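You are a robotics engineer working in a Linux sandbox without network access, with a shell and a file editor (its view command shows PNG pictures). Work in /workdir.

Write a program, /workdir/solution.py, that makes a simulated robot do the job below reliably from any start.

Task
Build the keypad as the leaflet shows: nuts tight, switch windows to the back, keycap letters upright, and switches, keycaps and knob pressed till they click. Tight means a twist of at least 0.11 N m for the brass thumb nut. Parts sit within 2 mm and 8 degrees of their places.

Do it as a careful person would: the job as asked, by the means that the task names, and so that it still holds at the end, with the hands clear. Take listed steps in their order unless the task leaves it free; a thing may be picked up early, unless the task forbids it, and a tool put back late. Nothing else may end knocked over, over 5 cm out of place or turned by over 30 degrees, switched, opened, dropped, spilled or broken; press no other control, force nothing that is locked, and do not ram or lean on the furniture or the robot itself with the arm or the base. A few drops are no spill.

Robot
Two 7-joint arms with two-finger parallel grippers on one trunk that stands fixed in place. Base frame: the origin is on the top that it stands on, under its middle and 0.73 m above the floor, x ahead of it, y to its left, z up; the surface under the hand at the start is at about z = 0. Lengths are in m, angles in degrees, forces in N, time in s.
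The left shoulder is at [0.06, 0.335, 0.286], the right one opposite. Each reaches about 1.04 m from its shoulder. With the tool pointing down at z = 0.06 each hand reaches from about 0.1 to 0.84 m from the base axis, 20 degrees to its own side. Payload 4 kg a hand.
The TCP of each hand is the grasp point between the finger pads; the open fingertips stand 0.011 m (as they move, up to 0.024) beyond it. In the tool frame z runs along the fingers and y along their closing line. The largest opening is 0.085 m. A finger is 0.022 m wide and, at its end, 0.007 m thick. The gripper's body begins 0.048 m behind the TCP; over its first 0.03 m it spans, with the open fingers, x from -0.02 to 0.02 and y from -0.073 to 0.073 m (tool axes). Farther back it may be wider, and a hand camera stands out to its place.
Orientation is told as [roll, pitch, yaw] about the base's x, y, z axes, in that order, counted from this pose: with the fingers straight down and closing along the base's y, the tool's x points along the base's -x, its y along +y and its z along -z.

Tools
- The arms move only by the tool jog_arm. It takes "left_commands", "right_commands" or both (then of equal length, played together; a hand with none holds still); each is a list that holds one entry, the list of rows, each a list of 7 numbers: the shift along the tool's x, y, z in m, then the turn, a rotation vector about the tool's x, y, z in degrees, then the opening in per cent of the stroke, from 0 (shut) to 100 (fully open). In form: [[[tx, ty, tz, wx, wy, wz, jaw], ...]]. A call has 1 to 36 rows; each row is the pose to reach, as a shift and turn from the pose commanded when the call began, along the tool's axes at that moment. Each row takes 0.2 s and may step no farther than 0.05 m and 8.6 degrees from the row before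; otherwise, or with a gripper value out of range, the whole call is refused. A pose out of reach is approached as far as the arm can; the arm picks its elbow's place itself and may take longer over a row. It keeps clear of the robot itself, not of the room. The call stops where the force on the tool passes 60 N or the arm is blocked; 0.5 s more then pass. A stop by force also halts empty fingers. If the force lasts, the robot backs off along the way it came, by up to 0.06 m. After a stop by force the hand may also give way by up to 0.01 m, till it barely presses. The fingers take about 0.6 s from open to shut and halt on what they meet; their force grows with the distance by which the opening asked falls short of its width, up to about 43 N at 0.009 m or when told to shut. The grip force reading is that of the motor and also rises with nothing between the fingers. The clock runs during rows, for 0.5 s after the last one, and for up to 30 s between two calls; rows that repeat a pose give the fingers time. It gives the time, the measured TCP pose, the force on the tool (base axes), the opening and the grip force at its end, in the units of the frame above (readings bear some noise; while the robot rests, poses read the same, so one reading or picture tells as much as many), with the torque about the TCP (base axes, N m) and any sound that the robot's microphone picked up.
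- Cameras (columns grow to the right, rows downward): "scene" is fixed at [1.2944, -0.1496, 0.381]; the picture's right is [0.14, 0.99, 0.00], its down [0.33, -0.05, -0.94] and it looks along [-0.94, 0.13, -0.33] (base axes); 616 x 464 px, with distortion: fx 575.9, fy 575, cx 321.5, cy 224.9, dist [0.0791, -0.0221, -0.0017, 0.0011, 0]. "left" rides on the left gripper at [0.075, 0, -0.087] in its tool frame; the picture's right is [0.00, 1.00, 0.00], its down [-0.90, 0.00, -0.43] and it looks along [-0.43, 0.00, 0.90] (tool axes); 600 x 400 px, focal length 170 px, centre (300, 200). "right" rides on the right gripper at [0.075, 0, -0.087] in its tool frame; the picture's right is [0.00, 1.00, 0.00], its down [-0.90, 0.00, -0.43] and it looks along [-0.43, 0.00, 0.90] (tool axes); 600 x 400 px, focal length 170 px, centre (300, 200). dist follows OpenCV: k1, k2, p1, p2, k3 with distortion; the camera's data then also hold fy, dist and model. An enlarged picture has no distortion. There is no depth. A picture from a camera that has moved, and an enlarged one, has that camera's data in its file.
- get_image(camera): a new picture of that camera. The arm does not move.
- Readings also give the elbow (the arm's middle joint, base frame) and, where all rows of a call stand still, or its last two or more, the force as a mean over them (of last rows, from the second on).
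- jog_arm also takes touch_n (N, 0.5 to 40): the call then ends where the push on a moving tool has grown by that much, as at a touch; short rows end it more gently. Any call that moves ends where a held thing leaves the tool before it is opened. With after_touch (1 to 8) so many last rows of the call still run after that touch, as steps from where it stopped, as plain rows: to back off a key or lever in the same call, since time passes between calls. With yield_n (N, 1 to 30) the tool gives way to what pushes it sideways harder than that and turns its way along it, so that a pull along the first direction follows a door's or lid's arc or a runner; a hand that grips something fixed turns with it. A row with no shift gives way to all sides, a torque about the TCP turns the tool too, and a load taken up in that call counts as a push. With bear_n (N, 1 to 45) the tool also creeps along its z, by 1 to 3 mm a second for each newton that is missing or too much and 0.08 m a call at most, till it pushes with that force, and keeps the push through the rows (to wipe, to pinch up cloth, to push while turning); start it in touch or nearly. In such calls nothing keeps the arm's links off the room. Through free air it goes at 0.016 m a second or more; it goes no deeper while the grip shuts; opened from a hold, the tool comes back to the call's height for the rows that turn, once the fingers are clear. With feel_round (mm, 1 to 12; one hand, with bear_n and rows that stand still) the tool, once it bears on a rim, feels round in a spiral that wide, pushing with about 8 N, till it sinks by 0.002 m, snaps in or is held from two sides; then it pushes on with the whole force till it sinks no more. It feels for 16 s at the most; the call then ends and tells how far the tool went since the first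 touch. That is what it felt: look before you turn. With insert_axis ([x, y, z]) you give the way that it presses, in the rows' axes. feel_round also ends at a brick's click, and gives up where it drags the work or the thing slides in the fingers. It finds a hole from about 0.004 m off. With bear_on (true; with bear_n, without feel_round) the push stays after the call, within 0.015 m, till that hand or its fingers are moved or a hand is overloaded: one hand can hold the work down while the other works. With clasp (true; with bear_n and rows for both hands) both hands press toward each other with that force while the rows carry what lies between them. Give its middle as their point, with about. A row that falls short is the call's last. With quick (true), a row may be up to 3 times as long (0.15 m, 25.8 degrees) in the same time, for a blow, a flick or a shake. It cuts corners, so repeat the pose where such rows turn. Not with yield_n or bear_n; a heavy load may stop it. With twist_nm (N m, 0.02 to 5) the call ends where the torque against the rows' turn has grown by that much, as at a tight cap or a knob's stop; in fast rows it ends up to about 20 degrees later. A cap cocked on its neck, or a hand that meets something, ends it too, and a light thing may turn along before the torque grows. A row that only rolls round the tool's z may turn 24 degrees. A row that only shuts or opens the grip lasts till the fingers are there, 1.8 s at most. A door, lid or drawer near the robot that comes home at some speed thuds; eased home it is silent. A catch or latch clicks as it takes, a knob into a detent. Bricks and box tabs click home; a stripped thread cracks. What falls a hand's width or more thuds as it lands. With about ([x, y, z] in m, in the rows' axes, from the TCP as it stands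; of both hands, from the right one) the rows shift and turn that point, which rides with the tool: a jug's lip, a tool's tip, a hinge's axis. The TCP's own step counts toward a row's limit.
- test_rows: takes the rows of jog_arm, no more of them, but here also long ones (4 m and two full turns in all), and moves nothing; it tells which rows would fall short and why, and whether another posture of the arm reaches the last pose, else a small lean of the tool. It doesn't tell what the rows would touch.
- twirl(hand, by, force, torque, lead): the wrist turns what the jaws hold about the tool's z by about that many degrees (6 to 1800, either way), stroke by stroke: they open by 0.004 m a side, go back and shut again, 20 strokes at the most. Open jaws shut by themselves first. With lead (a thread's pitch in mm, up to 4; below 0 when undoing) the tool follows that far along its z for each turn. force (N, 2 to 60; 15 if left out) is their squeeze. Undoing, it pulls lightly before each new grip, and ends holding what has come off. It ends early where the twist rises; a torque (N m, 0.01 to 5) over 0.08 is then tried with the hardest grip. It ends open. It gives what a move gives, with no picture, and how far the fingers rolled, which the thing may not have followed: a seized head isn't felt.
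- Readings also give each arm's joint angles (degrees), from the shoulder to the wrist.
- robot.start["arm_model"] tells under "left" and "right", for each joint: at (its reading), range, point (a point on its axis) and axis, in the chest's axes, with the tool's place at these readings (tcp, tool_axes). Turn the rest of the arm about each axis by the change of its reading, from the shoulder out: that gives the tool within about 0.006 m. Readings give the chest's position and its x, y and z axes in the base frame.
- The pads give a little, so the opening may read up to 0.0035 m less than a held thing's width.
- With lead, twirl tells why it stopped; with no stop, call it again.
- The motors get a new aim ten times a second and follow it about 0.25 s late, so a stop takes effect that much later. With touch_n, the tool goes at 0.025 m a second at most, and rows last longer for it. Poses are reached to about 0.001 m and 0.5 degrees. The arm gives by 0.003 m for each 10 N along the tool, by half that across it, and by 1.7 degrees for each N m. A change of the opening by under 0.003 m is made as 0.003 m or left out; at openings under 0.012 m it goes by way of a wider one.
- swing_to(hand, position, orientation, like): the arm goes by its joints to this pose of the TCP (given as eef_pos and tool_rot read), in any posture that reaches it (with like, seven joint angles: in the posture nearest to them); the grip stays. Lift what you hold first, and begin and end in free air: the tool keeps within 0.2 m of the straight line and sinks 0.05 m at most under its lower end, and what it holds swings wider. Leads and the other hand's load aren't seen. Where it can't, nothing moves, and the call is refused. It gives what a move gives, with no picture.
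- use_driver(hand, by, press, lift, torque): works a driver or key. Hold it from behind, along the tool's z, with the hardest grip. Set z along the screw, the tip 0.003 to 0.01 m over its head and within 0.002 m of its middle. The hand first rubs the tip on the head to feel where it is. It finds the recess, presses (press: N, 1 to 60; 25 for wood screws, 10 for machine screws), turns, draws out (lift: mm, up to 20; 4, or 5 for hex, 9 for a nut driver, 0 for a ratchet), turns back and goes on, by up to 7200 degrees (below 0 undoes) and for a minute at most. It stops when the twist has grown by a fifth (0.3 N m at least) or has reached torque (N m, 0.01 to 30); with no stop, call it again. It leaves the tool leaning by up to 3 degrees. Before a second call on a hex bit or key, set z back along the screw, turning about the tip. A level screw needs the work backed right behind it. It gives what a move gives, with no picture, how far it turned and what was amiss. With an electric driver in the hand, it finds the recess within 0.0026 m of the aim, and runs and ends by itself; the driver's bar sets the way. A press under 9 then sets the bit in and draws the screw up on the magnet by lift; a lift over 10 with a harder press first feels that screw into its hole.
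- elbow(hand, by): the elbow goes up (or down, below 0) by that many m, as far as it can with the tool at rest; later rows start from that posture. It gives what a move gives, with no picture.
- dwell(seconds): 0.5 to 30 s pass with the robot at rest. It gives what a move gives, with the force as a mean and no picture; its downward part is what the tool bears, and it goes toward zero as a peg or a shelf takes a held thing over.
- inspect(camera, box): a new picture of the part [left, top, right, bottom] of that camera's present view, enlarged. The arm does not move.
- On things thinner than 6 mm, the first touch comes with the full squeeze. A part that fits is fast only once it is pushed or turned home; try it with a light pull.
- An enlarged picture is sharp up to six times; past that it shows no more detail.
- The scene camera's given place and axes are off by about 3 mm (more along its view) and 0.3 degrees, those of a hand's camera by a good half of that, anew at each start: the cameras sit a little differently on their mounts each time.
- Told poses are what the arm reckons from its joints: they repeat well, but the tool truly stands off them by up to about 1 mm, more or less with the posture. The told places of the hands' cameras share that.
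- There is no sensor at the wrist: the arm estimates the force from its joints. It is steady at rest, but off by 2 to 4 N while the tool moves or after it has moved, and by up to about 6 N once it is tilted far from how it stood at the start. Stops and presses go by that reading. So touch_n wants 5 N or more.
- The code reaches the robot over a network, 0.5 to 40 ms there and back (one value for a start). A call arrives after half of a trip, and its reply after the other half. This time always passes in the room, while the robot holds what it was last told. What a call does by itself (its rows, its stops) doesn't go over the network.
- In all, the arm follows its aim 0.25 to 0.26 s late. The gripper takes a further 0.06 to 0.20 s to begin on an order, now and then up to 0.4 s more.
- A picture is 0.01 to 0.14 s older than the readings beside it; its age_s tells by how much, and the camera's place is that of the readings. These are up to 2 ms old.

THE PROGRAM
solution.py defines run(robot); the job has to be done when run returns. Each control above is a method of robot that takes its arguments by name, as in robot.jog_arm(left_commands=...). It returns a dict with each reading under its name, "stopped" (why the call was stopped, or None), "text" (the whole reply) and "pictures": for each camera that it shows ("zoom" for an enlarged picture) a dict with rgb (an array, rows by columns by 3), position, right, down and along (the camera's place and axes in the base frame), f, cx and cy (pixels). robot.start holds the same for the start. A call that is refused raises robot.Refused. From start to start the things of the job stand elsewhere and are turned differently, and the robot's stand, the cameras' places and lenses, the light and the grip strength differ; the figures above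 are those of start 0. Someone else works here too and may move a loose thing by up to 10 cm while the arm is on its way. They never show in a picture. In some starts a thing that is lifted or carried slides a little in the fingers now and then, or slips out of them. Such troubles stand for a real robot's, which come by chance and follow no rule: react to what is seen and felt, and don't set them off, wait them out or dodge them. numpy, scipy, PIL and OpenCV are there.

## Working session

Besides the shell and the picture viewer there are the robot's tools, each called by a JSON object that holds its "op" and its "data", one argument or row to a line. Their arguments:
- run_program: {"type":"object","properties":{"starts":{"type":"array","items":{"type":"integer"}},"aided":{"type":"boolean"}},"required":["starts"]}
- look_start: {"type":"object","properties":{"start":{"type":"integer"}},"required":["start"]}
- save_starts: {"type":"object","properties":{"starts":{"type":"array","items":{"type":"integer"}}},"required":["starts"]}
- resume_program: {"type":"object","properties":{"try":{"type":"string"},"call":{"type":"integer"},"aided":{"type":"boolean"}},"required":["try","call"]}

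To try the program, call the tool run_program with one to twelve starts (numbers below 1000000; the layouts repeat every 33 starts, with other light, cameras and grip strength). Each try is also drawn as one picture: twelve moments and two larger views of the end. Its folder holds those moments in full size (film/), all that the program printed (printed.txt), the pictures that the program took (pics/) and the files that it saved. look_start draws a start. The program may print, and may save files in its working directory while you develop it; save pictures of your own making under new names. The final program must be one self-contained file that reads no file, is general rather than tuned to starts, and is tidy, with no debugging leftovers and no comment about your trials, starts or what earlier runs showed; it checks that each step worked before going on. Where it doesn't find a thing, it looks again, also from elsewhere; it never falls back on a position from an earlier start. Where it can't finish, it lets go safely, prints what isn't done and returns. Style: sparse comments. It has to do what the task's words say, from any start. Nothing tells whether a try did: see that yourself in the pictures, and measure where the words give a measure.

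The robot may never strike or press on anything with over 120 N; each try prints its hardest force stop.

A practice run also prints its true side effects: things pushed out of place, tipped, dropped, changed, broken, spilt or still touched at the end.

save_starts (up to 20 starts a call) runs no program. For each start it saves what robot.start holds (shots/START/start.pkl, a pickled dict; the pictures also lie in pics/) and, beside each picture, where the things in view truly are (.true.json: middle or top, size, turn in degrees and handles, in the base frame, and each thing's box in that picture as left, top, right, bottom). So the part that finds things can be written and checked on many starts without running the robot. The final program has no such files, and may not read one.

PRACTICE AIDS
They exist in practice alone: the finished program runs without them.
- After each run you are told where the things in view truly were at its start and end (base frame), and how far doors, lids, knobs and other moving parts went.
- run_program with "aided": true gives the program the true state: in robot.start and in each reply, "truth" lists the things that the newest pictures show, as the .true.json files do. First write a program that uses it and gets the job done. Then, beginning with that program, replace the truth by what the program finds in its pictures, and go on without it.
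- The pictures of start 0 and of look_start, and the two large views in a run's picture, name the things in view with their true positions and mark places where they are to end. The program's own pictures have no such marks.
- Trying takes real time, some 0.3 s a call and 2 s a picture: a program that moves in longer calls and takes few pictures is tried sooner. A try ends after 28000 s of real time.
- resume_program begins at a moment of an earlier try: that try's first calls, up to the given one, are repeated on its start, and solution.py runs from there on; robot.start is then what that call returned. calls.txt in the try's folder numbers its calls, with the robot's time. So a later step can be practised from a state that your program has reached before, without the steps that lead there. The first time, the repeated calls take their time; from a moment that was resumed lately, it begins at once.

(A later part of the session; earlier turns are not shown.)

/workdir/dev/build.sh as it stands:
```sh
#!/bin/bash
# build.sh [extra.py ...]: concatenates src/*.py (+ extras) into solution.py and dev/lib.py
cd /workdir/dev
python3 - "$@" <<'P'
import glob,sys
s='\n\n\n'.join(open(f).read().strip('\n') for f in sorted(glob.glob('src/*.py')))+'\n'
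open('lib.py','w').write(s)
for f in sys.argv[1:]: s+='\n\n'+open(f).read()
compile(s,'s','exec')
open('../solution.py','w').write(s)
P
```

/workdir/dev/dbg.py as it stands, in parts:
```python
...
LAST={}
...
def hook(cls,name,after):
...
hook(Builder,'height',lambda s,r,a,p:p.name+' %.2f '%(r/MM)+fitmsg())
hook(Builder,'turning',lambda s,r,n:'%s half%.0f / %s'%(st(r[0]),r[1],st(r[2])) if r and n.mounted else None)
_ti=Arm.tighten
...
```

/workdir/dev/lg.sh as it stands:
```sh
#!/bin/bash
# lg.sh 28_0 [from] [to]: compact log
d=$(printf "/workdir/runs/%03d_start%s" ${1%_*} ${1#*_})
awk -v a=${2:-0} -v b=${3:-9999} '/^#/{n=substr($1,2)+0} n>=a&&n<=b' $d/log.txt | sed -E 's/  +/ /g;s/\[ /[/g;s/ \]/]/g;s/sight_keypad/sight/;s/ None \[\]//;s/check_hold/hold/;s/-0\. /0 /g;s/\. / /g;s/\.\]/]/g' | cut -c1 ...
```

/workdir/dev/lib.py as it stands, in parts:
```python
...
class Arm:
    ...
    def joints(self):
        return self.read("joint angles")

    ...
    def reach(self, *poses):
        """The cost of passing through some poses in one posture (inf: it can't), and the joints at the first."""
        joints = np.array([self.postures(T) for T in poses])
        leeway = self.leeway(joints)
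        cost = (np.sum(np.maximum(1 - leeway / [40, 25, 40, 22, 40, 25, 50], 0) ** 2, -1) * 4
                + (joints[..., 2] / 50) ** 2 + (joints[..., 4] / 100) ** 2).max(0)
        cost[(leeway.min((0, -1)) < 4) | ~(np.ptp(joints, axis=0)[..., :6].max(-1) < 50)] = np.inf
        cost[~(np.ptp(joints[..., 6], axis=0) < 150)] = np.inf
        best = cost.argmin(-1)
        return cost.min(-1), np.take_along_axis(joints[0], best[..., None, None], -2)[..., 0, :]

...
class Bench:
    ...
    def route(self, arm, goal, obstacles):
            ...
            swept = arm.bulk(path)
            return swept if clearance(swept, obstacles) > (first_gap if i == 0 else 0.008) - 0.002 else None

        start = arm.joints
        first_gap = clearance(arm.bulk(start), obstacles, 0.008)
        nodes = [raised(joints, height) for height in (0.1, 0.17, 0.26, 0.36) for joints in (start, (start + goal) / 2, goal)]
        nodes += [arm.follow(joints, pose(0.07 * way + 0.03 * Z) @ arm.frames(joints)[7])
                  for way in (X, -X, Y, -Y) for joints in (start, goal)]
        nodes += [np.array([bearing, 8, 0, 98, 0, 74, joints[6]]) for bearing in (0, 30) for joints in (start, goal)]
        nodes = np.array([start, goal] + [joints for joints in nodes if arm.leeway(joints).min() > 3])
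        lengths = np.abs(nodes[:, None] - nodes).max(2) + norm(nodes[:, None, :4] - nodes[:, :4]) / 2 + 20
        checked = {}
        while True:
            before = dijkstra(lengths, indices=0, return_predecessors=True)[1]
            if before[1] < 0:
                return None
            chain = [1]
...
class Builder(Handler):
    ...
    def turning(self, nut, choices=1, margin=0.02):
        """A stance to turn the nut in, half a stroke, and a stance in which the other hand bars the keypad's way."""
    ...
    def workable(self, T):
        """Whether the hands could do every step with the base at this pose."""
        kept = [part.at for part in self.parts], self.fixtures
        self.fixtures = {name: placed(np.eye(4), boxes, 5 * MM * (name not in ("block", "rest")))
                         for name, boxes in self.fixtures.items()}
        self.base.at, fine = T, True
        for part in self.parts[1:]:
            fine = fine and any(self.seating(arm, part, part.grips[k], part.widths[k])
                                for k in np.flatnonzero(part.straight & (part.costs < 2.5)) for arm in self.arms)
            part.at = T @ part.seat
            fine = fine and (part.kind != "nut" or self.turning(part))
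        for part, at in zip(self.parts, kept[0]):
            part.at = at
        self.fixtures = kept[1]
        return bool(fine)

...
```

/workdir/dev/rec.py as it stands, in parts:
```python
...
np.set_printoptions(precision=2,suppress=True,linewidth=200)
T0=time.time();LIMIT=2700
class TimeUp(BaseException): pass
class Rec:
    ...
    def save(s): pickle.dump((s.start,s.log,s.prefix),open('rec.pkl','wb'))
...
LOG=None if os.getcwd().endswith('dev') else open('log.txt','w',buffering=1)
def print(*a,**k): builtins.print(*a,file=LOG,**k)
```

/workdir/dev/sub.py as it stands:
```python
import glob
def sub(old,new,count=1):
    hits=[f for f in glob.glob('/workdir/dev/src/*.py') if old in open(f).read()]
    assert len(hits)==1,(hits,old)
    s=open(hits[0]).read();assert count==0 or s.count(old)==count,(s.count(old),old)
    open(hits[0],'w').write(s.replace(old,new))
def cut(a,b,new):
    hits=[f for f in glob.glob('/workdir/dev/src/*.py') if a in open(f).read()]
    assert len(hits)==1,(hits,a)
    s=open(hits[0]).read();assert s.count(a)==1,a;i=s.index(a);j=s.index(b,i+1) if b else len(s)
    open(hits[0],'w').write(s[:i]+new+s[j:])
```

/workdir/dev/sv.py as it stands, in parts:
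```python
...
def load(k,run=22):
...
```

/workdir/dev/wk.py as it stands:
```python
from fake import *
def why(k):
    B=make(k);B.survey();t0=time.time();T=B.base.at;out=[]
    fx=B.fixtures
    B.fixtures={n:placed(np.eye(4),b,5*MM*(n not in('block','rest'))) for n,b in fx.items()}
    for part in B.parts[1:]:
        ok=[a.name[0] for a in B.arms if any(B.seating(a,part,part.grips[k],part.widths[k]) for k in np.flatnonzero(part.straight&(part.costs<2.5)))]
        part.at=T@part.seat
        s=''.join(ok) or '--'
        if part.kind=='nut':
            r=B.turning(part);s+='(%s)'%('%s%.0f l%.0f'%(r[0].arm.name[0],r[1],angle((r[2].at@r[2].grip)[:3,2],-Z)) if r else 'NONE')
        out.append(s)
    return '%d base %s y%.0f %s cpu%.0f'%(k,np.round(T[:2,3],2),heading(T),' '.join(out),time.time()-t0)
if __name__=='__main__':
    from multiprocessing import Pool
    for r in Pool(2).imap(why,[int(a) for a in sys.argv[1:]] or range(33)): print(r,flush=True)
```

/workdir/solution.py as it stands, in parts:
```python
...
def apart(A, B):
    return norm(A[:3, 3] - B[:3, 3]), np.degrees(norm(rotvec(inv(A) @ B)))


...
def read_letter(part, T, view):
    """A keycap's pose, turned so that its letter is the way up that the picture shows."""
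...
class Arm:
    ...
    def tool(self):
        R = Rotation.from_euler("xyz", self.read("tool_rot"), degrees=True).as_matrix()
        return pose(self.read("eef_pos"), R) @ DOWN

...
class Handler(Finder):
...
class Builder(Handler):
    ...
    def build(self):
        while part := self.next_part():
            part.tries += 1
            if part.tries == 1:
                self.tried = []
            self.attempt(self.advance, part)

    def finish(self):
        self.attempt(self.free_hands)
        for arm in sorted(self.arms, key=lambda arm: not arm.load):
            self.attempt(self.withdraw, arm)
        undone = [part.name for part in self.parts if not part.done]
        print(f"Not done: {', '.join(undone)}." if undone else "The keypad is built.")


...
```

```bash
cd /workdir/dev; python3 - <<'E'
from sub import *
sub('''        nodes += [np.array([bearing, 8, 0, 98,''','''        nodes += [joints - (*out, 0, 0, 0, 0, 0) for out in ((20, 8), (50, 20)) for joints in (start, goal) if joints[0] > 70]
        nodes += [np.array([bearing, 8, 0, 98,''')
sub('1 - leeway / [40, 25, 40, 22, 40, 25, 50]','1 - leeway / [90, 25, 40, 22, 40, 25, 50]')
sub('''            fine = fine and (part.kind != "nut" or self.turning(part))
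''','''            if fine and part.kind == "nut":
                plan = self.turning(part)
                fine = plan and max(stance.joints[0] for stance in plan[::2]) < 115
''')
E
sed -i "s/'%s%.0f l%.0f'%(r\[0\].arm.name\[0\],r\[1\],/'%s%.0f c%.0f q%.0f l%.0f'%(r[0].arm.name[0],r[1],r[2].cost,max(r[0].joints[0],r[2].joints[0]),/" wk.py
bash build.sh; time OMP_NUM_THREADS=1 timeout 575 python3 - < fake.py 2>&1 | sed -E "s/'[a-z ]{9} p[0-9]+>t[0-9]+',? ?/./g"
```

```text
0 cpu10 sw312 [] [..]
1 cpu9 sw292 [] [..]
2 cpu8 sw281 [] ['left nut p20>t0']
3 cpu11 sw300 [] ['base p0>t0', .'knob p30>t0']
4 cpu16 sw374 [] ['base p0>t0', .....]
5 cpu14 sw414 [] ['left nut p0>t0', ....'the left arm has no free way', ..]
6 cpu15 sw301 [] ['base p0>t0', ..]
7 cpu9 sw288 [] [..]
8 cpu12 sw283 [] ['base p0>t0', 'plate p40>t0']
9 cpu14 sw337 [] ['base p0>t0', ....]
10 cpu15 sw313 [] ['base p0>t0', ..]
11 cpu10 sw285 [] [..]
12 cpu8 sw293 [] []
13 cpu13 sw325 [] ['the left arm has no free way', .]
14 cpu9 sw298 [] [...]
15 cpu11 sw358 [] [..]
16 cpu10 sw290 [] ['board p30>t0', 'plate p30>t0', 'left nut p30>t0']
17 cpu18 sw349 [] [..'the right arm has no free way']
18 cpu11 sw310 [] [...]
19 cpu9 sw295 [] ['board p30>t0']
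20 cpu13 sw294 [] ['base p0>t0', 'left nut p30>t0', .]
21 cpu9 sw313 [] [.]
22 cpu14 sw286 [] ['base p0>t0', 'board p20>t0', 'plate p20>t0']
23 cpu12 sw317 [] ['base p0>t0']
24 cpu12 sw338 [] ['base p20>t0', .]
25 cpu10 sw304 [] ['base p0>t0', 'board p20>t0']
26 cpu13 sw343 [] ['base p0>t0', ...]
27 cpu12 sw359 [] ['base p0>t0', ...]
28 cpu10 sw277 [] [..]
29 cpu11 sw298 [] [....]
30 cpu11 sw271 [] [.]
31 cpu8 sw287 [] [.]
32 cpu33 sw459 [] ['base p0>t0', 'board p40>t0', .'the left arm has no free way', .]
real	3m55.090s
user	7m2.531s
sys	0m9.981s
```

```bash
cd /workdir/dev; sed -i 's/LIMIT=2700/LIMIT=5400/' rec.py; cat > e.py <<'E'
def run(robot):
    B=Builder(Rec(robot))
    try: B.build();B.finish()
    except (Exception,TimeUp): traceback.print_exc(limit=-3,file=LOG)
    finally:
        builtins.print('NOT DONE',[p.name for p in B.parts if not p.done][:2]);B.robot.save()
E
cat >> dbg.py <<'E'
hook(Builder,'push_home',lambda s,r,p:'%s %s'%(p.name,r))
_ch2=Handler.check_hold
def ch2(s,a,*x):
    _ch2(s,a,*x);T=a.tool@a.hold
    if apart(T,read_letter(a.load,T,LAST['views'][0]))[1]>10: print('#%d'%s.robot.n,'LETTER DIFFERS',a.load.name)
Handler.check_hold=ch2
def attempt(s,step,*a):
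    try: step(*a)
    except (Trouble,s.robot.Refused) as e: print('#%d'%s.robot.n,'TROUBLE',getattr(a[0],'name','') if a else '',':',e)
    except (ValueError,cv2.error): print('#%d'%s.robot.n,'TROUBLE bug');traceback.print_exc(limit=-3,file=LOG)
Builder.attempt=attempt
E
cat > tr.sh <<'E'
#!/bin/bash
# tr.sh 30: troubles of each start in a run
for d in $(ls -d /workdir/runs/$(printf %03d $1)_start* | sort -V); do echo "== ${d##*start} $(grep -o '^#[0-9]* t[0-9/]*' $d/log.txt | tail -1) $(tail -1 $d/log.txt | cut -c1-60)"; grep -E "TROUBLE|LOST|LETTER|push_home|heard|Error" $d/log.txt | sed -E 's/  +/ /g;s/TROUBLE //' | cut -c1-110 | head -${2:-8}; done
E
bash build.sh rec.py dbg.py e.py; cp ../solution.py snap/30.py
```

```text
(no output)
```

{"op": "run_program", "data": {
  "starts": [36,37,38,39,41,42,43,46,50,56,57,62]
}}

```text
start 36: the program ran to its end; ended at 985 s after 564 calls; force stops 0; side effects: none; picture: runs/030_start36/film.png
truly, at the start (base frame, m): keypad base middle [0.098, 0.133, 0.016], turned -105.0 degrees; keypad circuit board middle [0.252, 0.178, 0.022], turned -69.0 degrees; switch plate middle [0.361, 0.245, 0.019], turned -73.0 degrees; brass thumb nut middle [0.311, 0.411, 0.006], turned -110.0 degrees; brass thumb nut middle [0.343, 0.113, 0.006], turned -43.0 degrees; yellow key switch middle [0.418, -0.384, 0.009], turned 125.0 degrees; red key switch middle [0.397, -0.275, 0.009], turned -41.0 degrees; green key switch middle [0.371, -0.042, 0.009], turned 2.0 degrees; blue key switch middle [0.246, -0.401, 0.009], turned 92.0 degrees; purple key switch middle [0.461, 0.063, 0.009], turned -169.0 degrees; yellow keycap middle [0.161, -0.077, 0.005], turned -175.0 degrees; red keycap middle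 [0.365, -0.08, 0.005], turned 161.0 degrees; green keycap middle [0.182, -0.188, 0.005], turned -50.0 degrees; blue keycap middle [0.383, 0.088, 0.005], turned -53.0 degrees; purple keycap middle [0.316, -0.057, 0.005], turned -71.0 degrees; keypad leaflet middle [0.606, 0.042, 0.133], turned -94.0 degrees
truly, at the end (base frame, m): keypad base middle [0.26, 0.019, 0.016], turned -164.0 degrees; keypad circuit board middle [0.26, 0.018, 0.024], turned -164.0 degrees; switch plate middle [0.26, 0.018, 0.018], turned -164.0 degrees; brass thumb nut middle [0.187, -0.011, 0.027], turned 171.0 degrees; brass thumb nut middle [0.337, 0.033, 0.027], turned -63.0 degrees; red key switch middle [0.261, 0.009, 0.022], turned -164.0 degrees; green key switch middle [0.274, 0.032, 0.022], turned -163.0 degrees; blue key switch middle [0.237, 0.022, 0.022], turned -164.0 degrees; purple key switch middle [0.206, 0.013, 0.022], turned -164.0 degrees; yellow keycap middle [0.255, 0.027, 0.033], turned -163.0 degrees; red keycap middle [0.261, 0.009, 0.033], turned -164.0 degrees; green keycap middle [0.274, 0.032, 0.033], turned -163.0 degrees; blue keycap middle [0.237, 0.022, 0.033], turned -164.0 degrees; purple keycap middle [0.206, 0.013, 0.033], turned -164.0 degrees; volume knob middle [0.304, 0.031, 0.031], turned 92.0 degrees; keypad leaflet middle [0.606, 0.042, 0.133], turned -94.0 degrees
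NOT DONE []

start 37: the program ran to its end; ended at 1418 s after 739 calls; force stops 0; side effects: none; picture: runs/030_start37/film.png
truly, at the start (base frame, m): keypad base middle [0.213, -0.01, 0.016], turned -115.0 degrees; keypad circuit board middle [0.354, -0.053, 0.01], turned -83.0 degrees; switch plate middle [0.292, 0.264, 0.019], turned -107.0 degrees; brass thumb nut middle [0.093, 0.104, 0.006], turned -137.0 degrees; yellow key switch middle [0.113, 0.028, 0.007], turned -86.0 degrees; red key switch middle [0.207, -0.388, 0.007], turned 4.0 degrees; green key switch middle [0.422, -0.022, 0.009], turned 170.0 degrees; blue key switch middle [0.301, 0.083, 0.009], turned 179.0 degrees; purple key switch middle [0.319, -0.273, 0.009], turned -168.0 degrees; yellow keycap middle [0.133, -0.272, 0.005], turned 163.0 degrees; red keycap middle [0.153, -0.231, 0.005], turned 131.0 degrees; green keycap middle [0.297, -0.402, 0.005], turned -62.0 degrees; blue keycap middle [0.286, -0.289, 0.019], turned 75.0 degrees; purple keycap middle [0.118, -0.175, 0.005], turned -110.0 degrees; volume knob middle [0.436, 0.243, 0.008], turned 39.0 degrees; keypad leaflet middle [0.567, -0.033, 0.133], turned -90.0 degrees
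truly, at the end (base frame, m): keypad base middle [0.224, 0.014, 0.016], turned -85.0 degrees; keypad circuit board middle [0.224, 0.015, 0.024], turned -85.0 degrees; switch plate middle [0.224, 0.014, 0.018], turned -85.0 degrees; brass thumb nut middle [0.225, 0.093, 0.027], turned 134.0 degrees; brass thumb nut middle [0.24, -0.063, 0.027], turned -20.0 degrees; green key switch middle [0.213, 0.03, 0.022], turned -85.0 degrees; blue key switch middle [0.217, -0.008, 0.022], turned -85.0 degrees; purple key switch middle [0.22, -0.04, 0.022], turned -85.0 degrees; yellow keycap middle [0.215, 0.011, 0.033], turned -85.0 degrees; red keycap middle [0.234, 0.013, 0.033], turned -85.0 degrees; green keycap middle [0.213, 0.03, 0.033], turned -85.0 degrees; blue keycap middle [0.217, -0.008, 0.033], turned -85.0 degrees; purple keycap middle [0.22, -0.04, 0.033], turned -84.0 degrees; volume knob middle [0.22, 0.06, 0.031], turned -22.0 degrees; keypad leaflet middle [0.567, -0.033, 0.133], turned -90.0 degrees; black parts block middle [0.255, -0.25, 0.007], turned -90.0 degrees
NOT DONE []

start 38: the simulator could not run this start; take another

start 39: the simulator could not run this start; take another

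start 41: the program ran to its end; ended at 1260 s after 672 calls; force stops 0; side effects: none; picture: runs/030_start41/film.png
truly, at the start (base frame, m): keypad base middle [0.682, 0.178, 0.016], turned -36.0 degrees; keypad circuit board middle [0.694, 0.025, 0.01], turned 173.0 degrees; switch plate middle [0.9, -0.002, 0.019], turned -167.0 degrees; brass thumb nut middle [0.753, -0.038, 0.006], turned 166.0 degrees; brass thumb nut middle [0.532, -0.037, 0.006], turned 21.0 degrees; yellow key switch middle [0.175, -0.038, 0.009], turned -155.0 degrees; red key switch middle [0.516, 0.081, 0.009], turned -40.0 degrees; green key switch middle [0.355, -0.099, 0.009], turned -108.0 degrees; blue key switch middle [0.525, 0.117, 0.009], turned -72.0 degrees; purple key switch middle [0.495, 0.17, 0.009], turned 1.0 degrees; yellow keycap middle [0.563, 0.017, 0.005], turned 21.0 degrees; red keycap middle [0.286, -0.119, 0.005], turned 16.0 degrees; green keycap middle [0.66, -0.087, 0.005], turned -173.0 degrees; blue keycap middle [0.196, 0.066, 0.005], turned 154.0 degrees; purple keycap middle [0.435, 0.087, 0.005], turned 62.0 degrees; volume knob middle [0.611, -0.096, 0.008], turned -22.0 degrees
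truly, at the end (base frame, m): keypad base middle [0.386, 0.186, 0.016], turned -131.0 degrees; keypad circuit board middle [0.386, 0.186, 0.024], turned -131.0 degrees; switch plate middle [0.386, 0.187, 0.018], turned -131.0 degrees; brass thumb nut middle [0.34, 0.122, 0.027], turned 128.0 degrees; brass thumb nut middle [0.443, 0.24, 0.027], turned 52.0 degrees; red key switch middle [0.391, 0.179, 0.022], turned -131.0 degrees; green key switch middle [0.39, 0.206, 0.022], turned -131.0 degrees; blue key switch middle [0.365, 0.177, 0.022], turned -131.0 degrees; purple key switch middle [0.344, 0.153, 0.022], turned -131.0 degrees; yellow keycap middle [0.377, 0.191, 0.033], turned -131.0 degrees; red keycap middle [0.391, 0.179, 0.033], turned -132.0 degrees; green keycap middle [0.39, 0.206, 0.033], turned -131.0 degrees; blue keycap middle [0.365, 0.177, 0.033], turned -131.0 degrees; purple keycap middle [0.344, 0.153, 0.033], turned -131.0 degrees; volume knob middle [0.416, 0.221, 0.031], turned 78.0 degrees; keypad leaflet middle [0.469, -0.302, 0.133], turned -178.0 degrees
NOT DONE []

start 42: the program ran to its end; ended at 1263 s after 684 calls; force stops 0; side effects: none; picture: runs/030_start42/film.png
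truly, at the start (base frame, m): keypad base middle [0.17, 0.144, 0.016], turned 92.0 degrees; keypad circuit board middle [0.258, 0.408, 0.01], turned 127.0 degrees; switch plate middle [0.382, 0.24, 0.019], turned -90.0 degrees; brass thumb nut middle [0.328, 0.049, 0.006], turned 41.0 degrees; brass thumb nut middle [0.162, 0.281, 0.006], turned 153.0 degrees; yellow key switch middle [0.138, -0.027, 0.009], turned 79.0 degrees; red key switch middle [0.394, -0.398, 0.009], turned 172.0 degrees; green key switch middle [0.202, 0.005, 0.009], turned 48.0 degrees; blue key switch middle [0.357, -0.033, 0.009], turned 46.0 degrees; purple key switch middle [0.453, -0.158, 0.009], turned -62.0 degrees; yellow keycap middle [0.267, 0.006, 0.005], turned -131.0 degrees; red keycap middle [0.284, -0.444, 0.005], turned -140.0 degrees; green keycap middle [0.295, 0.139, 0.005], turned 172.0 degrees; blue keycap middle [0.425, -0.295, 0.005], turned 159.0 degrees; purple keycap middle [0.223, -0.114, 0.005], turned -110.0 degrees; volume knob middle [0.219, -0.076, 0.008], turned 42.0 degrees
truly, at the end (base frame, m): keypad base middle [0.358, -0.192, 0.016], turned 83.0 degrees; keypad circuit board middle [0.358, -0.192, 0.024], turned 83.0 degrees; switch plate middle [0.358, -0.192, 0.018], turned 83.0 degrees; brass thumb nut middle [0.34, -0.268, 0.027], turned 36.0 degrees; brass thumb nut middle [0.359, -0.114, 0.027], turned 121.0 degrees; red key switch middle [0.349, -0.189, 0.022], turned 83.0 degrees; green key switch middle [0.365, -0.21, 0.022], turned 83.0 degrees; blue key switch middle [0.37, -0.172, 0.022], turned 83.0 degrees; purple key switch middle [0.374, -0.141, 0.022], turned 83.0 degrees; yellow keycap middle [0.368, -0.191, 0.033], turned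 83.0 degrees; red keycap middle [0.349, -0.189, 0.033], turned 83.0 degrees; green keycap middle [0.365, -0.21, 0.033], turned 83.0 degrees; blue keycap middle [0.37, -0.172, 0.033], turned 83.0 degrees; purple keycap middle [0.374, -0.141, 0.033], turned 83.0 degrees; volume knob middle [0.352, -0.238, 0.031], turned 53.0 degrees; keypad leaflet middle [0.534, 0.095, 0.133], turned -93.0 degrees
NOT DONE []

start 43: the program ran to its end; ended at 1172 s after 640 calls; force stops 0; side effects: none; picture: runs/030_start43/film.png
truly, at the start (base frame, m): keypad base middle [0.136, 0.148, 0.016], turned 26.0 degrees; keypad circuit board middle [0.422, 0.043, 0.01], turned 89.0 degrees; switch plate middle [0.284, 0.334, 0.019], turned -99.0 degrees; brass thumb nut middle [0.4, 0.24, 0.006], turned -48.0 degrees; brass thumb nut middle [0.363, 0.024, 0.006], turned -6.0 degrees; yellow key switch middle [0.235, -0.123, 0.009], turned 7.0 degrees; red key switch middle [0.229, -0.297, 0.009], turned 145.0 degrees; green key switch middle [0.228, -0.228, 0.009], turned -66.0 degrees; blue key switch middle [0.44, -0.096, 0.009], turned 149.0 degrees; purple key switch middle [0.474, 0.048, 0.009], turned -128.0 degrees; yellow keycap middle [0.084, -0.076, 0.005], turned -152.0 degrees; red keycap middle [0.154, -0.067, 0.005], turned -13.0 degrees; green keycap middle [0.318, 0.109, 0.005], turned 171.0 degrees; blue keycap middle [0.401, -0.141, 0.005], turned -126.0 degrees; purple keycap middle [0.076, 0.047, 0.005], turned 58.0 degrees; volume knob middle [0.384, 0.431, 0.008], turned -28.0 degrees
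truly, at the end (base frame, m): keypad base middle [0.503, -0.246, 0.016], turned -29.0 degrees; keypad circuit board middle [0.503, -0.246, 0.024], turned -28.0 degrees; switch plate middle [0.504, -0.246, 0.018], turned -28.0 degrees; brass thumb nut middle [0.439, -0.201, 0.027], turned -62.0 degrees; brass thumb nut middle [0.576, -0.276, 0.027], turned -99.0 degrees; purple key switch middle [0.546, -0.279, 0.022], turned -28.0 degrees; yellow keycap middle [0.501, -0.255, 0.033], turned -28.0 degrees; red keycap middle [0.51, -0.238, 0.033], turned -28.0 degrees; green keycap middle [0.484, -0.246, 0.033], turned -28.0 degrees; blue keycap middle [0.518, -0.264, 0.033], turned -28.0 degrees; purple keycap middle [0.546, -0.279, 0.033], turned -28.0 degrees; volume knob middle [0.463, -0.224, 0.031], turned -59.0 degrees; keypad leaflet middle [0.6, 0.07, 0.133], turned -89.0 degrees
NOT DONE []

start 46: the program ran to its end; ended at 1303 s after 715 calls; force stops 0; side effects: none; picture: runs/030_start46/film.png
truly, at the start (base frame, m): keypad base middle [0.26, 0.079, 0.016], turned -125.0 degrees; keypad circuit board middle [0.192, 0.462, 0.01], turned -134.0 degrees; switch plate middle [0.433, 0.297, 0.019], turned -81.0 degrees; brass thumb nut middle [0.37, 0.414, 0.006], turned 93.0 degrees; brass thumb nut middle [0.406, 0.024, 0.006], turned -168.0 degrees; yellow key switch middle [0.227, -0.142, 0.009], turned 18.0 degrees; red key switch middle [0.148, -0.117, 0.009], turned 175.0 degrees; green key switch middle [0.444, -0.229, 0.009], turned 111.0 degrees; blue key switch middle [0.219, -0.071, 0.008], turned 16.0 degrees; purple key switch middle [0.459, 0.157, 0.009], turned 22.0 degrees; yellow keycap middle [0.401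, -0.228, 0.005], turned -101.0 degrees; red keycap middle [0.319, -0.259, 0.019], turned 120.0 degrees; green keycap middle [0.157, 0.181, 0.005], turned 25.0 degrees; blue keycap middle [0.079, -0.059, 0.005], turned -118.0 degrees; purple keycap middle [0.174, -0.212, 0.005], turned -114.0 degrees; volume knob middle [0.318, 0.198, 0.008], turned -98.0 degrees
truly, at the end (base frame, m): keypad base middle [0.258, 0.075, 0.016], turned -128.0 degrees; keypad circuit board middle [0.258, 0.076, 0.024], turned -128.0 degrees; switch plate middle [0.258, 0.075, 0.018], turned -128.0 degrees; brass thumb nut middle [0.216, 0.009, 0.027], turned 48.0 degrees; brass thumb nut middle [0.312, 0.132, 0.027], turned -149.0 degrees; purple key switch middle [0.218, 0.039, 0.022], turned -128.0 degrees; yellow keycap middle [0.249, 0.08, 0.033], turned -128.0 degrees; red keycap middle [0.264, 0.068, 0.033], turned -128.0 degrees; green keycap middle [0.261, 0.095, 0.033], turned -128.0 degrees; blue keycap middle [0.238, 0.065, 0.033], turned -128.0 degrees; purple keycap middle [0.218, 0.039, 0.033], turned -128.0 degrees; volume knob middle [0.286, 0.112, 0.031], turned -39.0 degrees; black parts block middle [0.284, -0.187, 0.007], turned -95.0 degrees; keypad leaflet middle [0.595, 0.083, 0.133], turned -88.0 degrees
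NOT DONE []

start 50: the program ran to its end; ended at 1468 s after 806 calls; force stops 0; side effects: none; picture: runs/030_start50/film.png
truly, at the start (base frame, m): keypad base middle [0.319, 0.108, 0.016], turned -25.0 degrees; keypad circuit board middle [0.186, 0.427, 0.01], turned 80.0 degrees; switch plate middle [0.413, 0.282, 0.019], turned -97.0 degrees; brass thumb nut middle [0.252, 0.199, 0.006], turned -156.0 degrees; brass thumb nut middle [0.455, 0.412, 0.006], turned -177.0 degrees; yellow key switch middle [0.282, -0.376, 0.009], turned 100.0 degrees; red key switch middle [0.317, -0.025, 0.009], turned 61.0 degrees; green key switch middle [0.248, -0.082, 0.007], turned 89.0 degrees; blue key switch middle [0.369, -0.24, 0.009], turned -24.0 degrees; purple key switch middle [0.388, -0.187, 0.009], turned 101.0 degrees; yellow keycap middle [0.457, -0.031, 0.005], turned -169.0 degrees; red keycap middle [0.451, 0.136, 0.005], turned 11.0 degrees; green keycap middle [0.198, 0.196, 0.005], turned -152.0 degrees; blue keycap middle [0.438, -0.216, 0.005], turned -111.0 degrees; purple keycap middle [0.343, -0.142, 0.019], turned -100.0 degrees; volume knob middle [0.003, 0.226, 0.008], turned -74.0 degrees
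truly, at the end (base frame, m): keypad base middle [0.322, 0.104, 0.016], turned -30.0 degrees; keypad circuit board middle [0.322, 0.104, 0.024], turned -30.0 degrees; switch plate middle [0.322, 0.104, 0.018], turned -30.0 degrees; brass thumb nut middle [0.258, 0.15, 0.027], turned -174.0 degrees; brass thumb nut middle [0.394, 0.073, 0.027], turned 165.0 degrees; red key switch middle [0.329, 0.111, 0.022], turned -30.0 degrees; green key switch middle [0.303, 0.104, 0.022], turned -30.0 degrees; blue key switch middle [0.336, 0.085, 0.022], turned -30.0 degrees; purple key switch middle [0.364, 0.069, 0.022], turned -30.0 degrees; yellow keycap middle [0.319, 0.095, 0.033], turned -30.0 degrees; red keycap middle [0.329, 0.111, 0.033], turned -30.0 degrees; green keycap middle [0.303, 0.104, 0.033], turned -29.0 degrees; blue keycap middle [0.336, 0.085, 0.033], turned -30.0 degrees; purple keycap middle [0.364, 0.069, 0.033], turned -29.0 degrees; volume knob middle [0.282, 0.127, 0.031], turned -180.0 degrees; black parts block middle [0.305, -0.2, 0.007], turned -90.0 degrees
NOT DONE []

start 56: the simulator could not run this start; take another

start 57: the simulator could not run this start; take another

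start 62: the program ran to its end; ended at 3270 s after 1861 calls; force stops 0; side effects: none; picture: runs/030_start62/film.png
truly, at the start (base frame, m): keypad base middle [0.596, 0.008, 0.016], turned -97.0 degrees; keypad circuit board middle [0.761, 0.248, 0.02], turned -89.0 degrees; switch plate middle [0.792, 0.031, 0.019], turned 167.0 degrees; brass thumb nut middle [0.792, -0.102, 0.006], turned 87.0 degrees; brass thumb nut middle [0.601, 0.169, 0.006], turned 33.0 degrees; yellow key switch middle [0.216, 0.062, 0.009], turned -164.0 degrees; red key switch middle [0.44, 0.122, 0.009], turned 150.0 degrees; green key switch middle [0.58, 0.181, 0.008], turned -175.0 degrees; blue key switch middle [0.501, 0.061, 0.008], turned 34.0 degrees; purple key switch middle [0.519, -0.059, 0.009], turned -96.0 degrees; yellow keycap middle [0.333, 0.24, 0.005], turned -164.0 degrees; red keycap middle [0.526, 0.064, 0.005], turned -48.0 degrees; green keycap middle [0.344, -0.115, 0.005], turned 142.0 degrees; blue keycap middle [0.239, -0.186, 0.005], turned -80.0 degrees; purple keycap middle [0.381, -0.03, 0.019], turned -41.0 degrees; keypad leaflet middle [0.495, -0.265, 0.133], turned 175.0 degrees
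truly, at the end (base frame, m): keypad base middle [0.605, 0.029, 0.016], turned -108.0 degrees; keypad circuit board middle [0.605, 0.029, 0.024], turned -108.0 degrees; switch plate middle [0.605, 0.029, 0.018], turned -108.0 degrees; brass thumb nut middle [0.588, -0.048, 0.027], turned 40.0 degrees; brass thumb nut middle [0.636, 0.1, 0.027], turned 2.0 degrees; yellow key switch middle [0.595, 0.03, 0.022], turned -108.0 degrees; red key switch middle [0.613, 0.024, 0.022], turned -108.0 degrees; green key switch middle [0.601, 0.048, 0.022], turned -108.0 degrees; blue key switch middle [0.59, 0.012, 0.022], turned -108.0 degrees; purple key switch middle [0.58, -0.019, 0.022], turned -108.0 degrees; yellow keycap middle [0.595, 0.03, 0.035], turned -116.0 degrees; red keycap middle [0.526, 0.064, 0.005], turned -48.0 degrees; green keycap middle [0.601, 0.048, 0.033], turned -108.0 degrees; blue keycap middle [0.239, -0.186, 0.005], turned -80.0 degrees; purple keycap middle [0.381, -0.03, 0.019], turned -41.0 degrees; volume knob middle [0.751, 0.307, 0.008], turned 62.0 degrees
NOT DONE ['yellow keycap', 'blue keycap']
```

```bash
cd /workdir/dev; ls -d ../runs/030*; bash tr.sh 30 10
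```

```text
../runs/030_start36
../runs/030_start37
../runs/030_start38
../runs/030_start39
../runs/030_start41
../runs/030_start42
../runs/030_start43
../runs/030_start46
../runs/030_start50
../runs/030_start56
../runs/030_start57
../runs/030_start62
== 36 #559 t977/2503 The keypad is built.
#164 t192/986 turning ?TypeError('<lambda>() takes 3 positional arguments but 4 were given') 
#241 t375/1483 turning ?TypeError('<lambda>() takes 3 positional arguments but 4 were given') 
#246 right nut : the left arm has no free way
#248 t391/1495 turning ?TypeError('<lambda>() takes 3 positional arguments but 4 were given') 
== 37 #734 t1409/2912 The keypad is built.
#165 t216/1009 turning ?TypeError('<lambda>() takes 3 positional arguments but 4 were given') 
#275 t457/1475 turning ?TypeError('<lambda>() takes 3 positional arguments but 4 were given') 
#354 yellow switch : the left arm has no free way
#397 yellow switch : the left arm has no free way
#397 yellow switch : the left arm has no free way
#489 red switch : the left arm has no free way
#489 red switch : the left arm has no free way
#489 red switch : the left arm has no free way
#489 red switch : the left arm has no free way
#489 red switch : the left arm has no free way
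== 38  
== 39 #59 t46/66 #59 t46/66 review base [239.7 149.5   0.1] y165 t0 ag0.99  
== 41 #667 t1250/3012 The keypad is built.
#191 t273/1125 turning ?TypeError('<lambda>() takes 3 positional arguments but 4 were given') 
#254 right nut : the fingers met something at the right nut
#277 t476/1681 turning ?TypeError('<lambda>() takes 3 positional arguments but 4 were given') 
#637 knob : the knob does not go in
== 42 #677 t1248/2654 The keypad is built.
#88 LOST in jog_arm w0.0 z73 False
#88 board : the board is not where it should be
#188 t250/1061 turning ?TypeError('<lambda>() takes 3 positional arguments but 4 were given') 
#261 t423/1469 turning ?TypeError('<lambda>() takes 3 positional arguments but 4 were given') 
#301 right nut : the keypad is not where it was
#350 t618/1789 turning ?TypeError('<lambda>() takes 3 positional arguments but 4 were given') 
#608 purple keycap : the left arm has no free way
#608 purple keycap : the left arm has no free way
#608 purple keycap : the left arm has no free way
#626 LETTER DIFFERS purple keycap
== 43 #635 t1162/2580 The keypad is built.
#167 t206/1021 turning ?TypeError('<lambda>() takes 3 positional arguments but 4 were given') 
#235 LOST in jog_arm w0.0 z71 False
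#235 right nut : the right nut is not where it should be
#265 t431/1570 turning ?TypeError('<lambda>() takes 3 positional arguments but 4 were given') 
#460 t836/2135 push_home purple switch True 
== 46 #710 t1293/2505 The keypad is built.
#77 board : the keypad is not where it was
#182 LOST in swing_to w0.0 z84 True
#182 plate : the plate is not where it should be
#239 t317/1118 turning ?TypeError('<lambda>() takes 3 positional arguments but 4 were given') 
#311 t494/1503 turning ?TypeError('<lambda>() takes 3 positional arguments but 4 were given') 
#581 LOST in swing_to w0.0 z83 True
#581 blue keycap : the blue keycap is not where it should be
#665 LOST in swing_to w0.0 z77 True
#665 purple keycap : the purple keycap is not where it should be
== 50 #801 t1459/2588 The keypad is built.
#70 LOST in swing_to w0.0 z79 True
#70 board : the board is not where it should be
#119 LOST in jog_arm w0.0 z60 True
#119 plate : the plate is not where it should be
#178 t228/1024 turning ?TypeError('<lambda>() takes 3 positional arguments but 4 were given') 
#287 t448/1442 turning ?TypeError('<lambda>() takes 3 positional arguments but 4 were given') 
#343 green switch : the green switch is not where it should be
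#353 green switch : the green switch is not where it should be
#360 green switch : the green switch is not where it should be
#369 green switch : the green switch is not where it should be
== 56  
== 57 #48 t39/54 #48 t39/54 survey 13 spots  cpu5
== 62 #1823 t3187/4043 Not done: yellow keycap, blue keycap, red keycap, purple key
#143 t162/957 turning ?TypeError('<lambda>() takes 3 positional arguments but 4 were given') 
#256 t406/1500 turning ?TypeError('<lambda>() takes 3 positional arguments but 4 were given') 
#556 LOST in swing_to w0.0 z81 True
#556 red switch : the red switch is not where it should be
#568 LOST in swing_to w0.0 z52 True
#568 red switch : the red switch is not where it should be
#745 LOST in swing_to w0.0 z91 True
#745 green keycap : the green keycap is not where it should be
#754 green keycap : the green keycap is not where it should be
#763 green keycap : the green keycap is not where it should be
```

```bash
cd /workdir/dev; sed -i "s/hook(Builder,'turning',lambda s,r,n:/hook(Builder,'turning',lambda s,r,n,*_:/" dbg.py; for d in ../runs/030*; do [ -f $d/log.txt ] && sed -i '/turning ?Type/d' $d/log.txt; done; ls ../runs/030_start62/pics | wc -l; W=125 bash lg.sh 30_62 738 900
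```

```text
1614
#739 t1395/2586 review green keycap [344.9 -115.1 -0] y142 t0 ag0.99 
#743 t1401/2593 hold w17.3 ag0.85 d[0 -0.1 0.5] r[0 3.1 -0] 
#745 LOST in swing_to w0.0 z91 True
#745 TROUBLE green keycap : the green keycap is not where it should be
#749 t1416/2609 identify green keycap [547.5 4.6 9.5] y74 t105 
#749 t1416/2609 plan green keycap l c11.9 lean15 pitch90 tip[0 -0.5 5.1] 
#754 t1426/2618 review green keycap None ag0.53 !! the green keycap is not where it should be 
#754 TROUBLE green keycap : the green keycap is not where it should be
#758 t1430/2623 identify green keycap [546.9 4.3 9.6] y-27 t110 
#758 t1430/2623 plan green keycap r c12.6 lean20 pitch90 tip[-0.5 0 2.6] 
#763 t1444/2631 review green keycap None ag0.48 !! the green keycap is not where it should be 
#763 TROUBLE green keycap : the green keycap is not where it should be
#767 t1448/2636 identify green keycap [548 4.3 9.5] y75 t105 
#767 t1448/2636 plan green keycap r c12.2 lean15 pitch90 tip[0 -0.5 2.6] 
#770 t1453/2639 review green keycap [546.9 4.8 10.6] y74 t117 ag0.57 
#770 t1453/2639 plan green keycap r c13.9 lean27 pitch90 tip[0 -0.5 2.6] 
#773 t1457/2642 review green keycap [544.1 6 12.7] y71 t142 ag0.62 
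#773 t1457/2642 plan green keycap r c22.9 lean22 pitch120 tip[0 -5.2 5.6] 
#776 t1461/2645 review green keycap [544.7 6.1 12.3] y71 t139 ag0.75 
#780 t1467/2652 hold w17.9 ag0.75 d[0 0.1 9.1] r[0.1 -12.5 0.3] 
#782 t1477/2668 hold w17.9 ag0.79 d[-1 -0.1 0.6] r[-0.1 -0.7 -0.4] 
#785 t1487/2678 put_aside 
#787 t1489/2680 identify green keycap [395.7 101.5 9.5] y-89 t105 
#787 t1489/2680 plan green keycap r c8.1 lean25 pitch80 tip[0 -1.5 8.4] 
#790 t1495/2684 review green keycap [395.5 100.8 9.5] y-87 t105 ag0.71 
#794 t1501/2691 hold w17.9 ag0.74 d[-0.4 0.2 0.2] r[-0.1 -0.1 0.1] 
#794 LETTER DIFFERS green keycap
#797 t1508/2700 hold w17.9 ag0.71 d[-0.5 0.1 0.3] r[-0.1 -2.5 0.1] 
#797 LETTER DIFFERS green keycap
#800 t1516/2707 put_aside 
#804 t1522/2712 identify green keycap [393.3 165.7 -0] y130 t0 
#804 t1522/2713 plan green keycap l c2.6 lean0 pitch0 tip[0 0 2.1] 
#808 t1531/2718 review green keycap [394.2 164.9 -0] y130 t0 ag0.99 
#812 t1538/2725 hold w17.3 ag0.81 d[-0.4 0.2 0.7] r[0.1 4.6 -0] 
#815 t1545/2735 sight [605.1 28.3 0.2] y-108 t0 ag0.86 d[0.6 -0.4 0.3] r[0 0 0.2] 
#817 t1546/2737 hold w17.3 ag0.90 d[-0.6 -0.2 0] r[0 -0.4 0] 
#818 jog err [-0.7 0.2 -2] F [0.73 0.28 -4.17]
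#822 t1554/2756 press True F[-8.6 5.7 23.8] 
#825 t1560/2766 plan yellow keycap r c4.4 lean0 pitch0 tip[2.5 0 2.1] 
#829 t1573/2775 review yellow keycap [332.8 240.7 -0] y-164 t0 ag0.91 
#833 t1579/2781 hold w17.3 ag0.79 d[0.1 0.2 -0.2] r[0.1 2.6 -0] 
#836 t1585/2788 sight [604.9 29.3 -0.1] y-108 t0 ag0.88 d[-0.2 1 -0.3] r[0 0 -0.2] 
#838 t1587/2791 hold w17.3 ag0.90 d[-0.5 0 0.6] r[0 1.3 0] 
#839 LOST in jog_arm w0.0 z69 True
#839 TROUBLE yellow keycap : the yellow keycap is not where it should be
#876 t1636/2832 survey 1 spots 
#883 TROUBLE yellow keycap : the right arm can't make way
```

```bash
cd /workdir/dev; bash lg.sh 30_62 900 2000 | grep -E "TROUBLE|plan|put_aside|LOST" | cut -c1-100 | head -30; for s in 38 39 56 57; do ls ../runs/030_start$s | head -5 | tr '\n' ' '; tail -2 ../runs/030_start$s/printed.txt; done; free -m; nproc
```

```text
#956 TROUBLE yellow keycap : the yellow keycap is not to be found
#1026 TROUBLE yellow keycap : the yellow keycap is not to be found
#1095 TROUBLE yellow keycap : the yellow keycap is not to be found
#1166 TROUBLE yellow keycap : the yellow keycap is not to be found
#1235 TROUBLE yellow keycap : the yellow keycap is not to be found
#1308 TROUBLE yellow keycap : the yellow keycap is not to be found
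#1379 TROUBLE yellow keycap : the yellow keycap is not to be found
#1448 TROUBLE yellow keycap : the yellow keycap is not to be found
#1516 TROUBLE yellow keycap : the yellow keycap is not to be found
#1581 TROUBLE yellow keycap : the yellow keycap is not to be found
#1656 TROUBLE yellow keycap : the yellow keycap is not to be found
#1723 TROUBLE yellow keycap : the yellow keycap is not to be found
#1787 TROUBLE yellow keycap : the yellow keycap is not to be found
#1859 TROUBLE yellow keycap : the yellow keycap is not to be found
log.txt pics printed.txt solution.py log.txt o54.jpg o59.jpg pics printed.txt log.txt pics printed.txt solution.py log.txt pics printed.txt solution.py                total        used        free      shared  buff/cache   available
Mem:            3984         300        3752          13         110        3684
Swap:              0           0           0
2
```

```bash
cd /workdir/dev; export W=118; bash lg.sh 30_50 335 440 | grep -v TROUBLE; bash lg.sh 30_50 440 | grep -E "TROUBLE|LOST"; echo; bash lg.sh 30_41 245 262; bash lg.sh 30_41 606 670 | grep -v sight; echo; bash lg.sh 30_42 285 352; bash lg.sh 30_42 608 642;
```

```text
#336 t589/1658 sight [321.7 103.8 0.4] y-30 t0 ag0.96 d[0.1 0.2 -0] r[0 0 -0] 
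#336 t589/1658 height right nut -0.25 ag0.90 d[-0.3 0.2 -2.5] r[-0.1 0 -0.4] 
#340 t597/1666 identify green switch [239.5 -81.7 9.6] y89 t104 
#340 t597/1666 plan green switch r c14.0 lean44 pitch60 tip[0 2.8 -0.4] 
#343 t604/1672 review green switch None ag0.62 !! the green switch is not where it should be 
#346 t610/1677 identify green keycap [197.8 195.5 -0] y-152 t0 
#350 t616/1685 identify green switch [239.4 -81.3 9.6] y89 t104 
#350 t616/1685 plan green switch r c14.1 lean44 pitch60 tip[0 2.8 -0.4] 
#353 t624/1690 review green switch None ag0.63 !! the green switch is not where it should be 
#357 t630/1698 identify green switch [239.6 -81.8 9.6] y89 t104 
#357 t630/1699 plan green switch r c14.0 lean44 pitch60 tip[0 2.8 -0.4] 
#360 t637/1705 review green switch None ag0.62 !! the green switch is not where it should be 
#364 t646/1713 identify green switch [239.7 -81.8 9.6] y90 t104 
#364 t646/1713 plan green switch l c14.3 lean44 pitch60 tip[0 2.8 -0.4] 
#369 t658/1721 review green switch None ag0.63 !! the green switch is not where it should be 
#373 t664/1728 identify green switch [239.1 -81.8 9.6] y89 t104 
#373 t664/1728 plan green switch l c14.0 lean44 pitch60 tip[0 2.8 -0.4] 
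#376 t671/1734 review green switch None ag0.61 !! the green switch is not where it should be 
#381 t680/1743 identify green switch [239.9 -81.7 9.6] y90 t104 
#381 t680/1744 plan green switch l c14.1 lean44 pitch60 tip[0 2.8 -0.4] 
#385 t689/1750 review green switch None ag0.62 !! the green switch is not where it should be 
#389 t696/1760 identify green switch [239.2 -81.8 9.6] y89 t104 
#389 t696/1761 plan green switch l c14.1 lean44 pitch60 tip[0 2.8 -0.4] 
#392 t706/1766 review green switch None ag0.62 !! the green switch is not where it should be 
#397 t714/1776 identify green switch [239.1 -81.7 9.6] y89 t104 
#397 t714/1777 plan green switch l c13.8 lean44 pitch60 tip[0 2.8 -0.4] 
#400 t720/1781 review green switch None ag0.63 !! the green switch is not where it should be 
#404 t729/1791 identify green switch [239.2 -81.6 9.6] y89 t104 
#404 t729/1791 plan green switch r c14.2 lean44 pitch60 tip[0 2.8 -0.4] 
#408 t742/1800 review green switch None ag0.62 !! the green switch is not where it should be 
#413 t748/1809 identify green switch [239.4 -81.8 9.6] y89 t104 
#413 t748/1809 plan green switch r c13.8 lean44 pitch60 tip[0 2.8 -0.4] 
#416 t755/1814 review green switch None ag0.60 !! the green switch is not where it should be 
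#420 t762/1821 identify green switch [239.8 -81.8 9.6] y89 t104 
#420 t762/1822 plan green switch r c14.3 lean44 pitch60 tip[0 2.8 -0.4] 
#423 t770/1831 review green switch None ag0.62 !! the green switch is not where it should be 
#429 t785/1843 identify green switch [239.3 -81.7 9.6] y89 t104 
#429 t785/1844 plan green switch r c13.9 lean44 pitch60 tip[0 2.8 -0.4] 
#432 t792/1849 review green switch None ag0.62 !! the green switch is not where it should be 
#437 t801/1859 identify green switch [239.3 -81.9 9.6] y90 t104 
#437 t801/1859 plan green switch r c14.0 lean44 pitch60 tip[0 2.8 -0.4] 
#441 TROUBLE green switch : the green switch is not where it should be
#448 TROUBLE green switch : the green switch is not where it should be
#677 LOST in swing_to w0.0 z80 True
#677 TROUBLE yellow keycap : the yellow keycap is not where it should be
#778 TROUBLE knob : the right arm has no free way

#247 t427/1629 review right nut [754.4 -38.1 3.7] y0 t1 ag0.93 
#247 t427/1629 plan right nut r c1.0 lean9 pitch10 tip[-3.4 0 2] 
#250 t430/1632 review right nut [753.6 -38.6 0] y-3 t0 ag0.91 
#250 t430/1632 plan right nut r c1.3 lean10 pitch10 tip[-0.5 0 4] 
#253 t433/1635 review right nut [751.9 -40.8 1.2] y-1 t15 ag0.93 
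#254 TROUBLE right nut : the fingers met something at the right nut
#258 t445/1644 identify right nut [752.7 -39.6 0] y7 t0 
#258 t445/1644 plan right nut r c1.5 lean10 pitch10 tip[-0.5 0 4] 
#262 t454/1650 review right nut [753.6 -38.8 0] y5 t0 ag0.97 
#608 t1138/2766 hold w20.9 ag0.94 d[-0.5 0.1 0.1] r[0 0.2 -0] 
#614 t1148/2779 hold w20.9 ag0.95 d[-0.7 1 2.1] r[0.5 -0.1 0] 
#615 jog err [0 -0.2 -7.7] F [0.8 0.06 -0.7] stopped in row 12 (right hand): the forc []
#617 jog err [-0.5 0 -7.3] F [-3.16 3.51 -11.09]
#619 jog err [0.2 -0.3 -6.7] F [0.42 3.69 -8.98]
#625 t1176/2845 hold w20.9 ag0.89 d[-0.2 -0.8 -2.2] r[-0.4 -0.6 -0] 
#626 jog err [-0.3 -1 -9.5] F [-2.04 2.33 -12.33]
#628 jog err [-0.1 -0.2 -8.5] F [-0.68 1.19 -10.61]
#630 jog err [0 -0.5 -5.5] F [-1.82 2.69 -6.91]
#636 t1202/2913 hold w20.9 ag0.97 d[0.4 0.5 1.2] r[-0.8 -7.5 0.1] 
#637 TROUBLE knob : the knob does not go in
#639 t1206/2917 hold w20.9 ag0.97 d[0.3 -0.4 -1] r[0 -0.1 -0] 
#642 t1213/2922 put_aside 
#644 t1214/2924 identify knob [441 104.4 -0] y4 t0 
#644 t1214/2924 plan knob r c0.3 lean0 pitch0 tip[0 0 2] 
#647 t1217/2926 review knob [440.7 104.1 -0] y6 t0 ag0.82 
#651 t1224/2933 hold w20.9 ag0.98 d[-0.4 -0.2 0.7] r[0.1 1.8 -0] 
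#656 t1229/2941 hold w20.9 ag0.86 d[-0.3 0.3 0] r[0 -1.3 -0] 
#657 jog err [-0.3 0 -7.6] F [-1.58 3.36 -10.01]
#659 jog err [-0.4 -0.1 -0.6] F [0.96 0.66 -0.21]
#667 t1250/3012 press True F[-6.6 -13.1 32] 
The keypad is built.

#285 t491/1569 sight [341 -173.9 0.4] y95 t0 ag0.93 d[-0.4 2 -0] r[0 0 -0.4] 
#289 t504/1593 sight [340.5 -173.3 0.4] y95 t0 ag0.91 d[-0.5 0.6 0] r[0 0 -0.9] 
#293 t516/1619 sight [340.8 -174.3 0.3] y93 t0 ag0.93 d[0.3 -1 -0.1] r[0 0 -1.2] 
#297 t529/1644 sight [340.8 -174.6 0.4] y92 t0 ag0.91 d[0 -0.2 0.1] r[0 0 -1.1] 
#301 t542/1712 sight [340.8 -174.6 0.4] y92 t0 ag0.16 d[5 -0.9 0] r[0 0 -4.3] !! the keypad is not where it was 
#301 TROUBLE right nut : the keypad is not where it was
#309 t557/1725 locate plate None 
#345 t607/1778 survey 13 spots 
#350 t618/1788 locate plate [354.9 -190 16.2] y83 t1 
#608 t1109/2469 hold w18.0 ag0.98 d[-0.7 0 0.3] r[0 0.4 -0] 
#608 t1109/2470 put_aside !! the left arm has no free way 
#608 TROUBLE purple keycap : the left arm has no free way
#608 t1109/2470 put_aside !! the left arm has no free way 
#608 TROUBLE purple keycap : the left arm has no free way
#608 t1109/2470 put_aside !! the left arm has no free way 
#608 TROUBLE purple keycap : the left arm has no free way
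#611 t1121/2484 hold w18.0 ag0.88 d[-0.5 0.2 0.4] r[0 -0.6 0] 
#614 t1128/2490 put_aside 
#617 t1133/2494 identify purple keycap [365.5 113.8 11.8] y-90 t105 
#617 t1133/2494 plan purple keycap r c7.9 lean25 pitch80 tip[2.6 0 8.2] 
#622 t1146/2503 review purple keycap [365.5 113.3 11.8] y-90 t105 ag0.73 
#626 t1152/2508 hold w18.0 ag0.75 d[-0.3 0.2 -0.3] r[-0.1 -3.5 0.2] 
#626 LETTER DIFFERS purple keycap
#629 t1160/2518 hold w18.0 ag0.70 d[0.2 -0.3 -0.1] r[-0.1 1 0] 
#629 LETTER DIFFERS purple keycap
#632 t1167/2524 put_aside 
#635 t1172/2528 identify purple keycap [307 -3.3 0.2] y-50 t4 
#635 t1172/2528 plan purple keycap l c3.2 lean4 pitch0 tip[0 0 2.1] 
#640 t1183/2536 review purple keycap [306.8 -2.8 0] y-50 t0 ag0.99 
```

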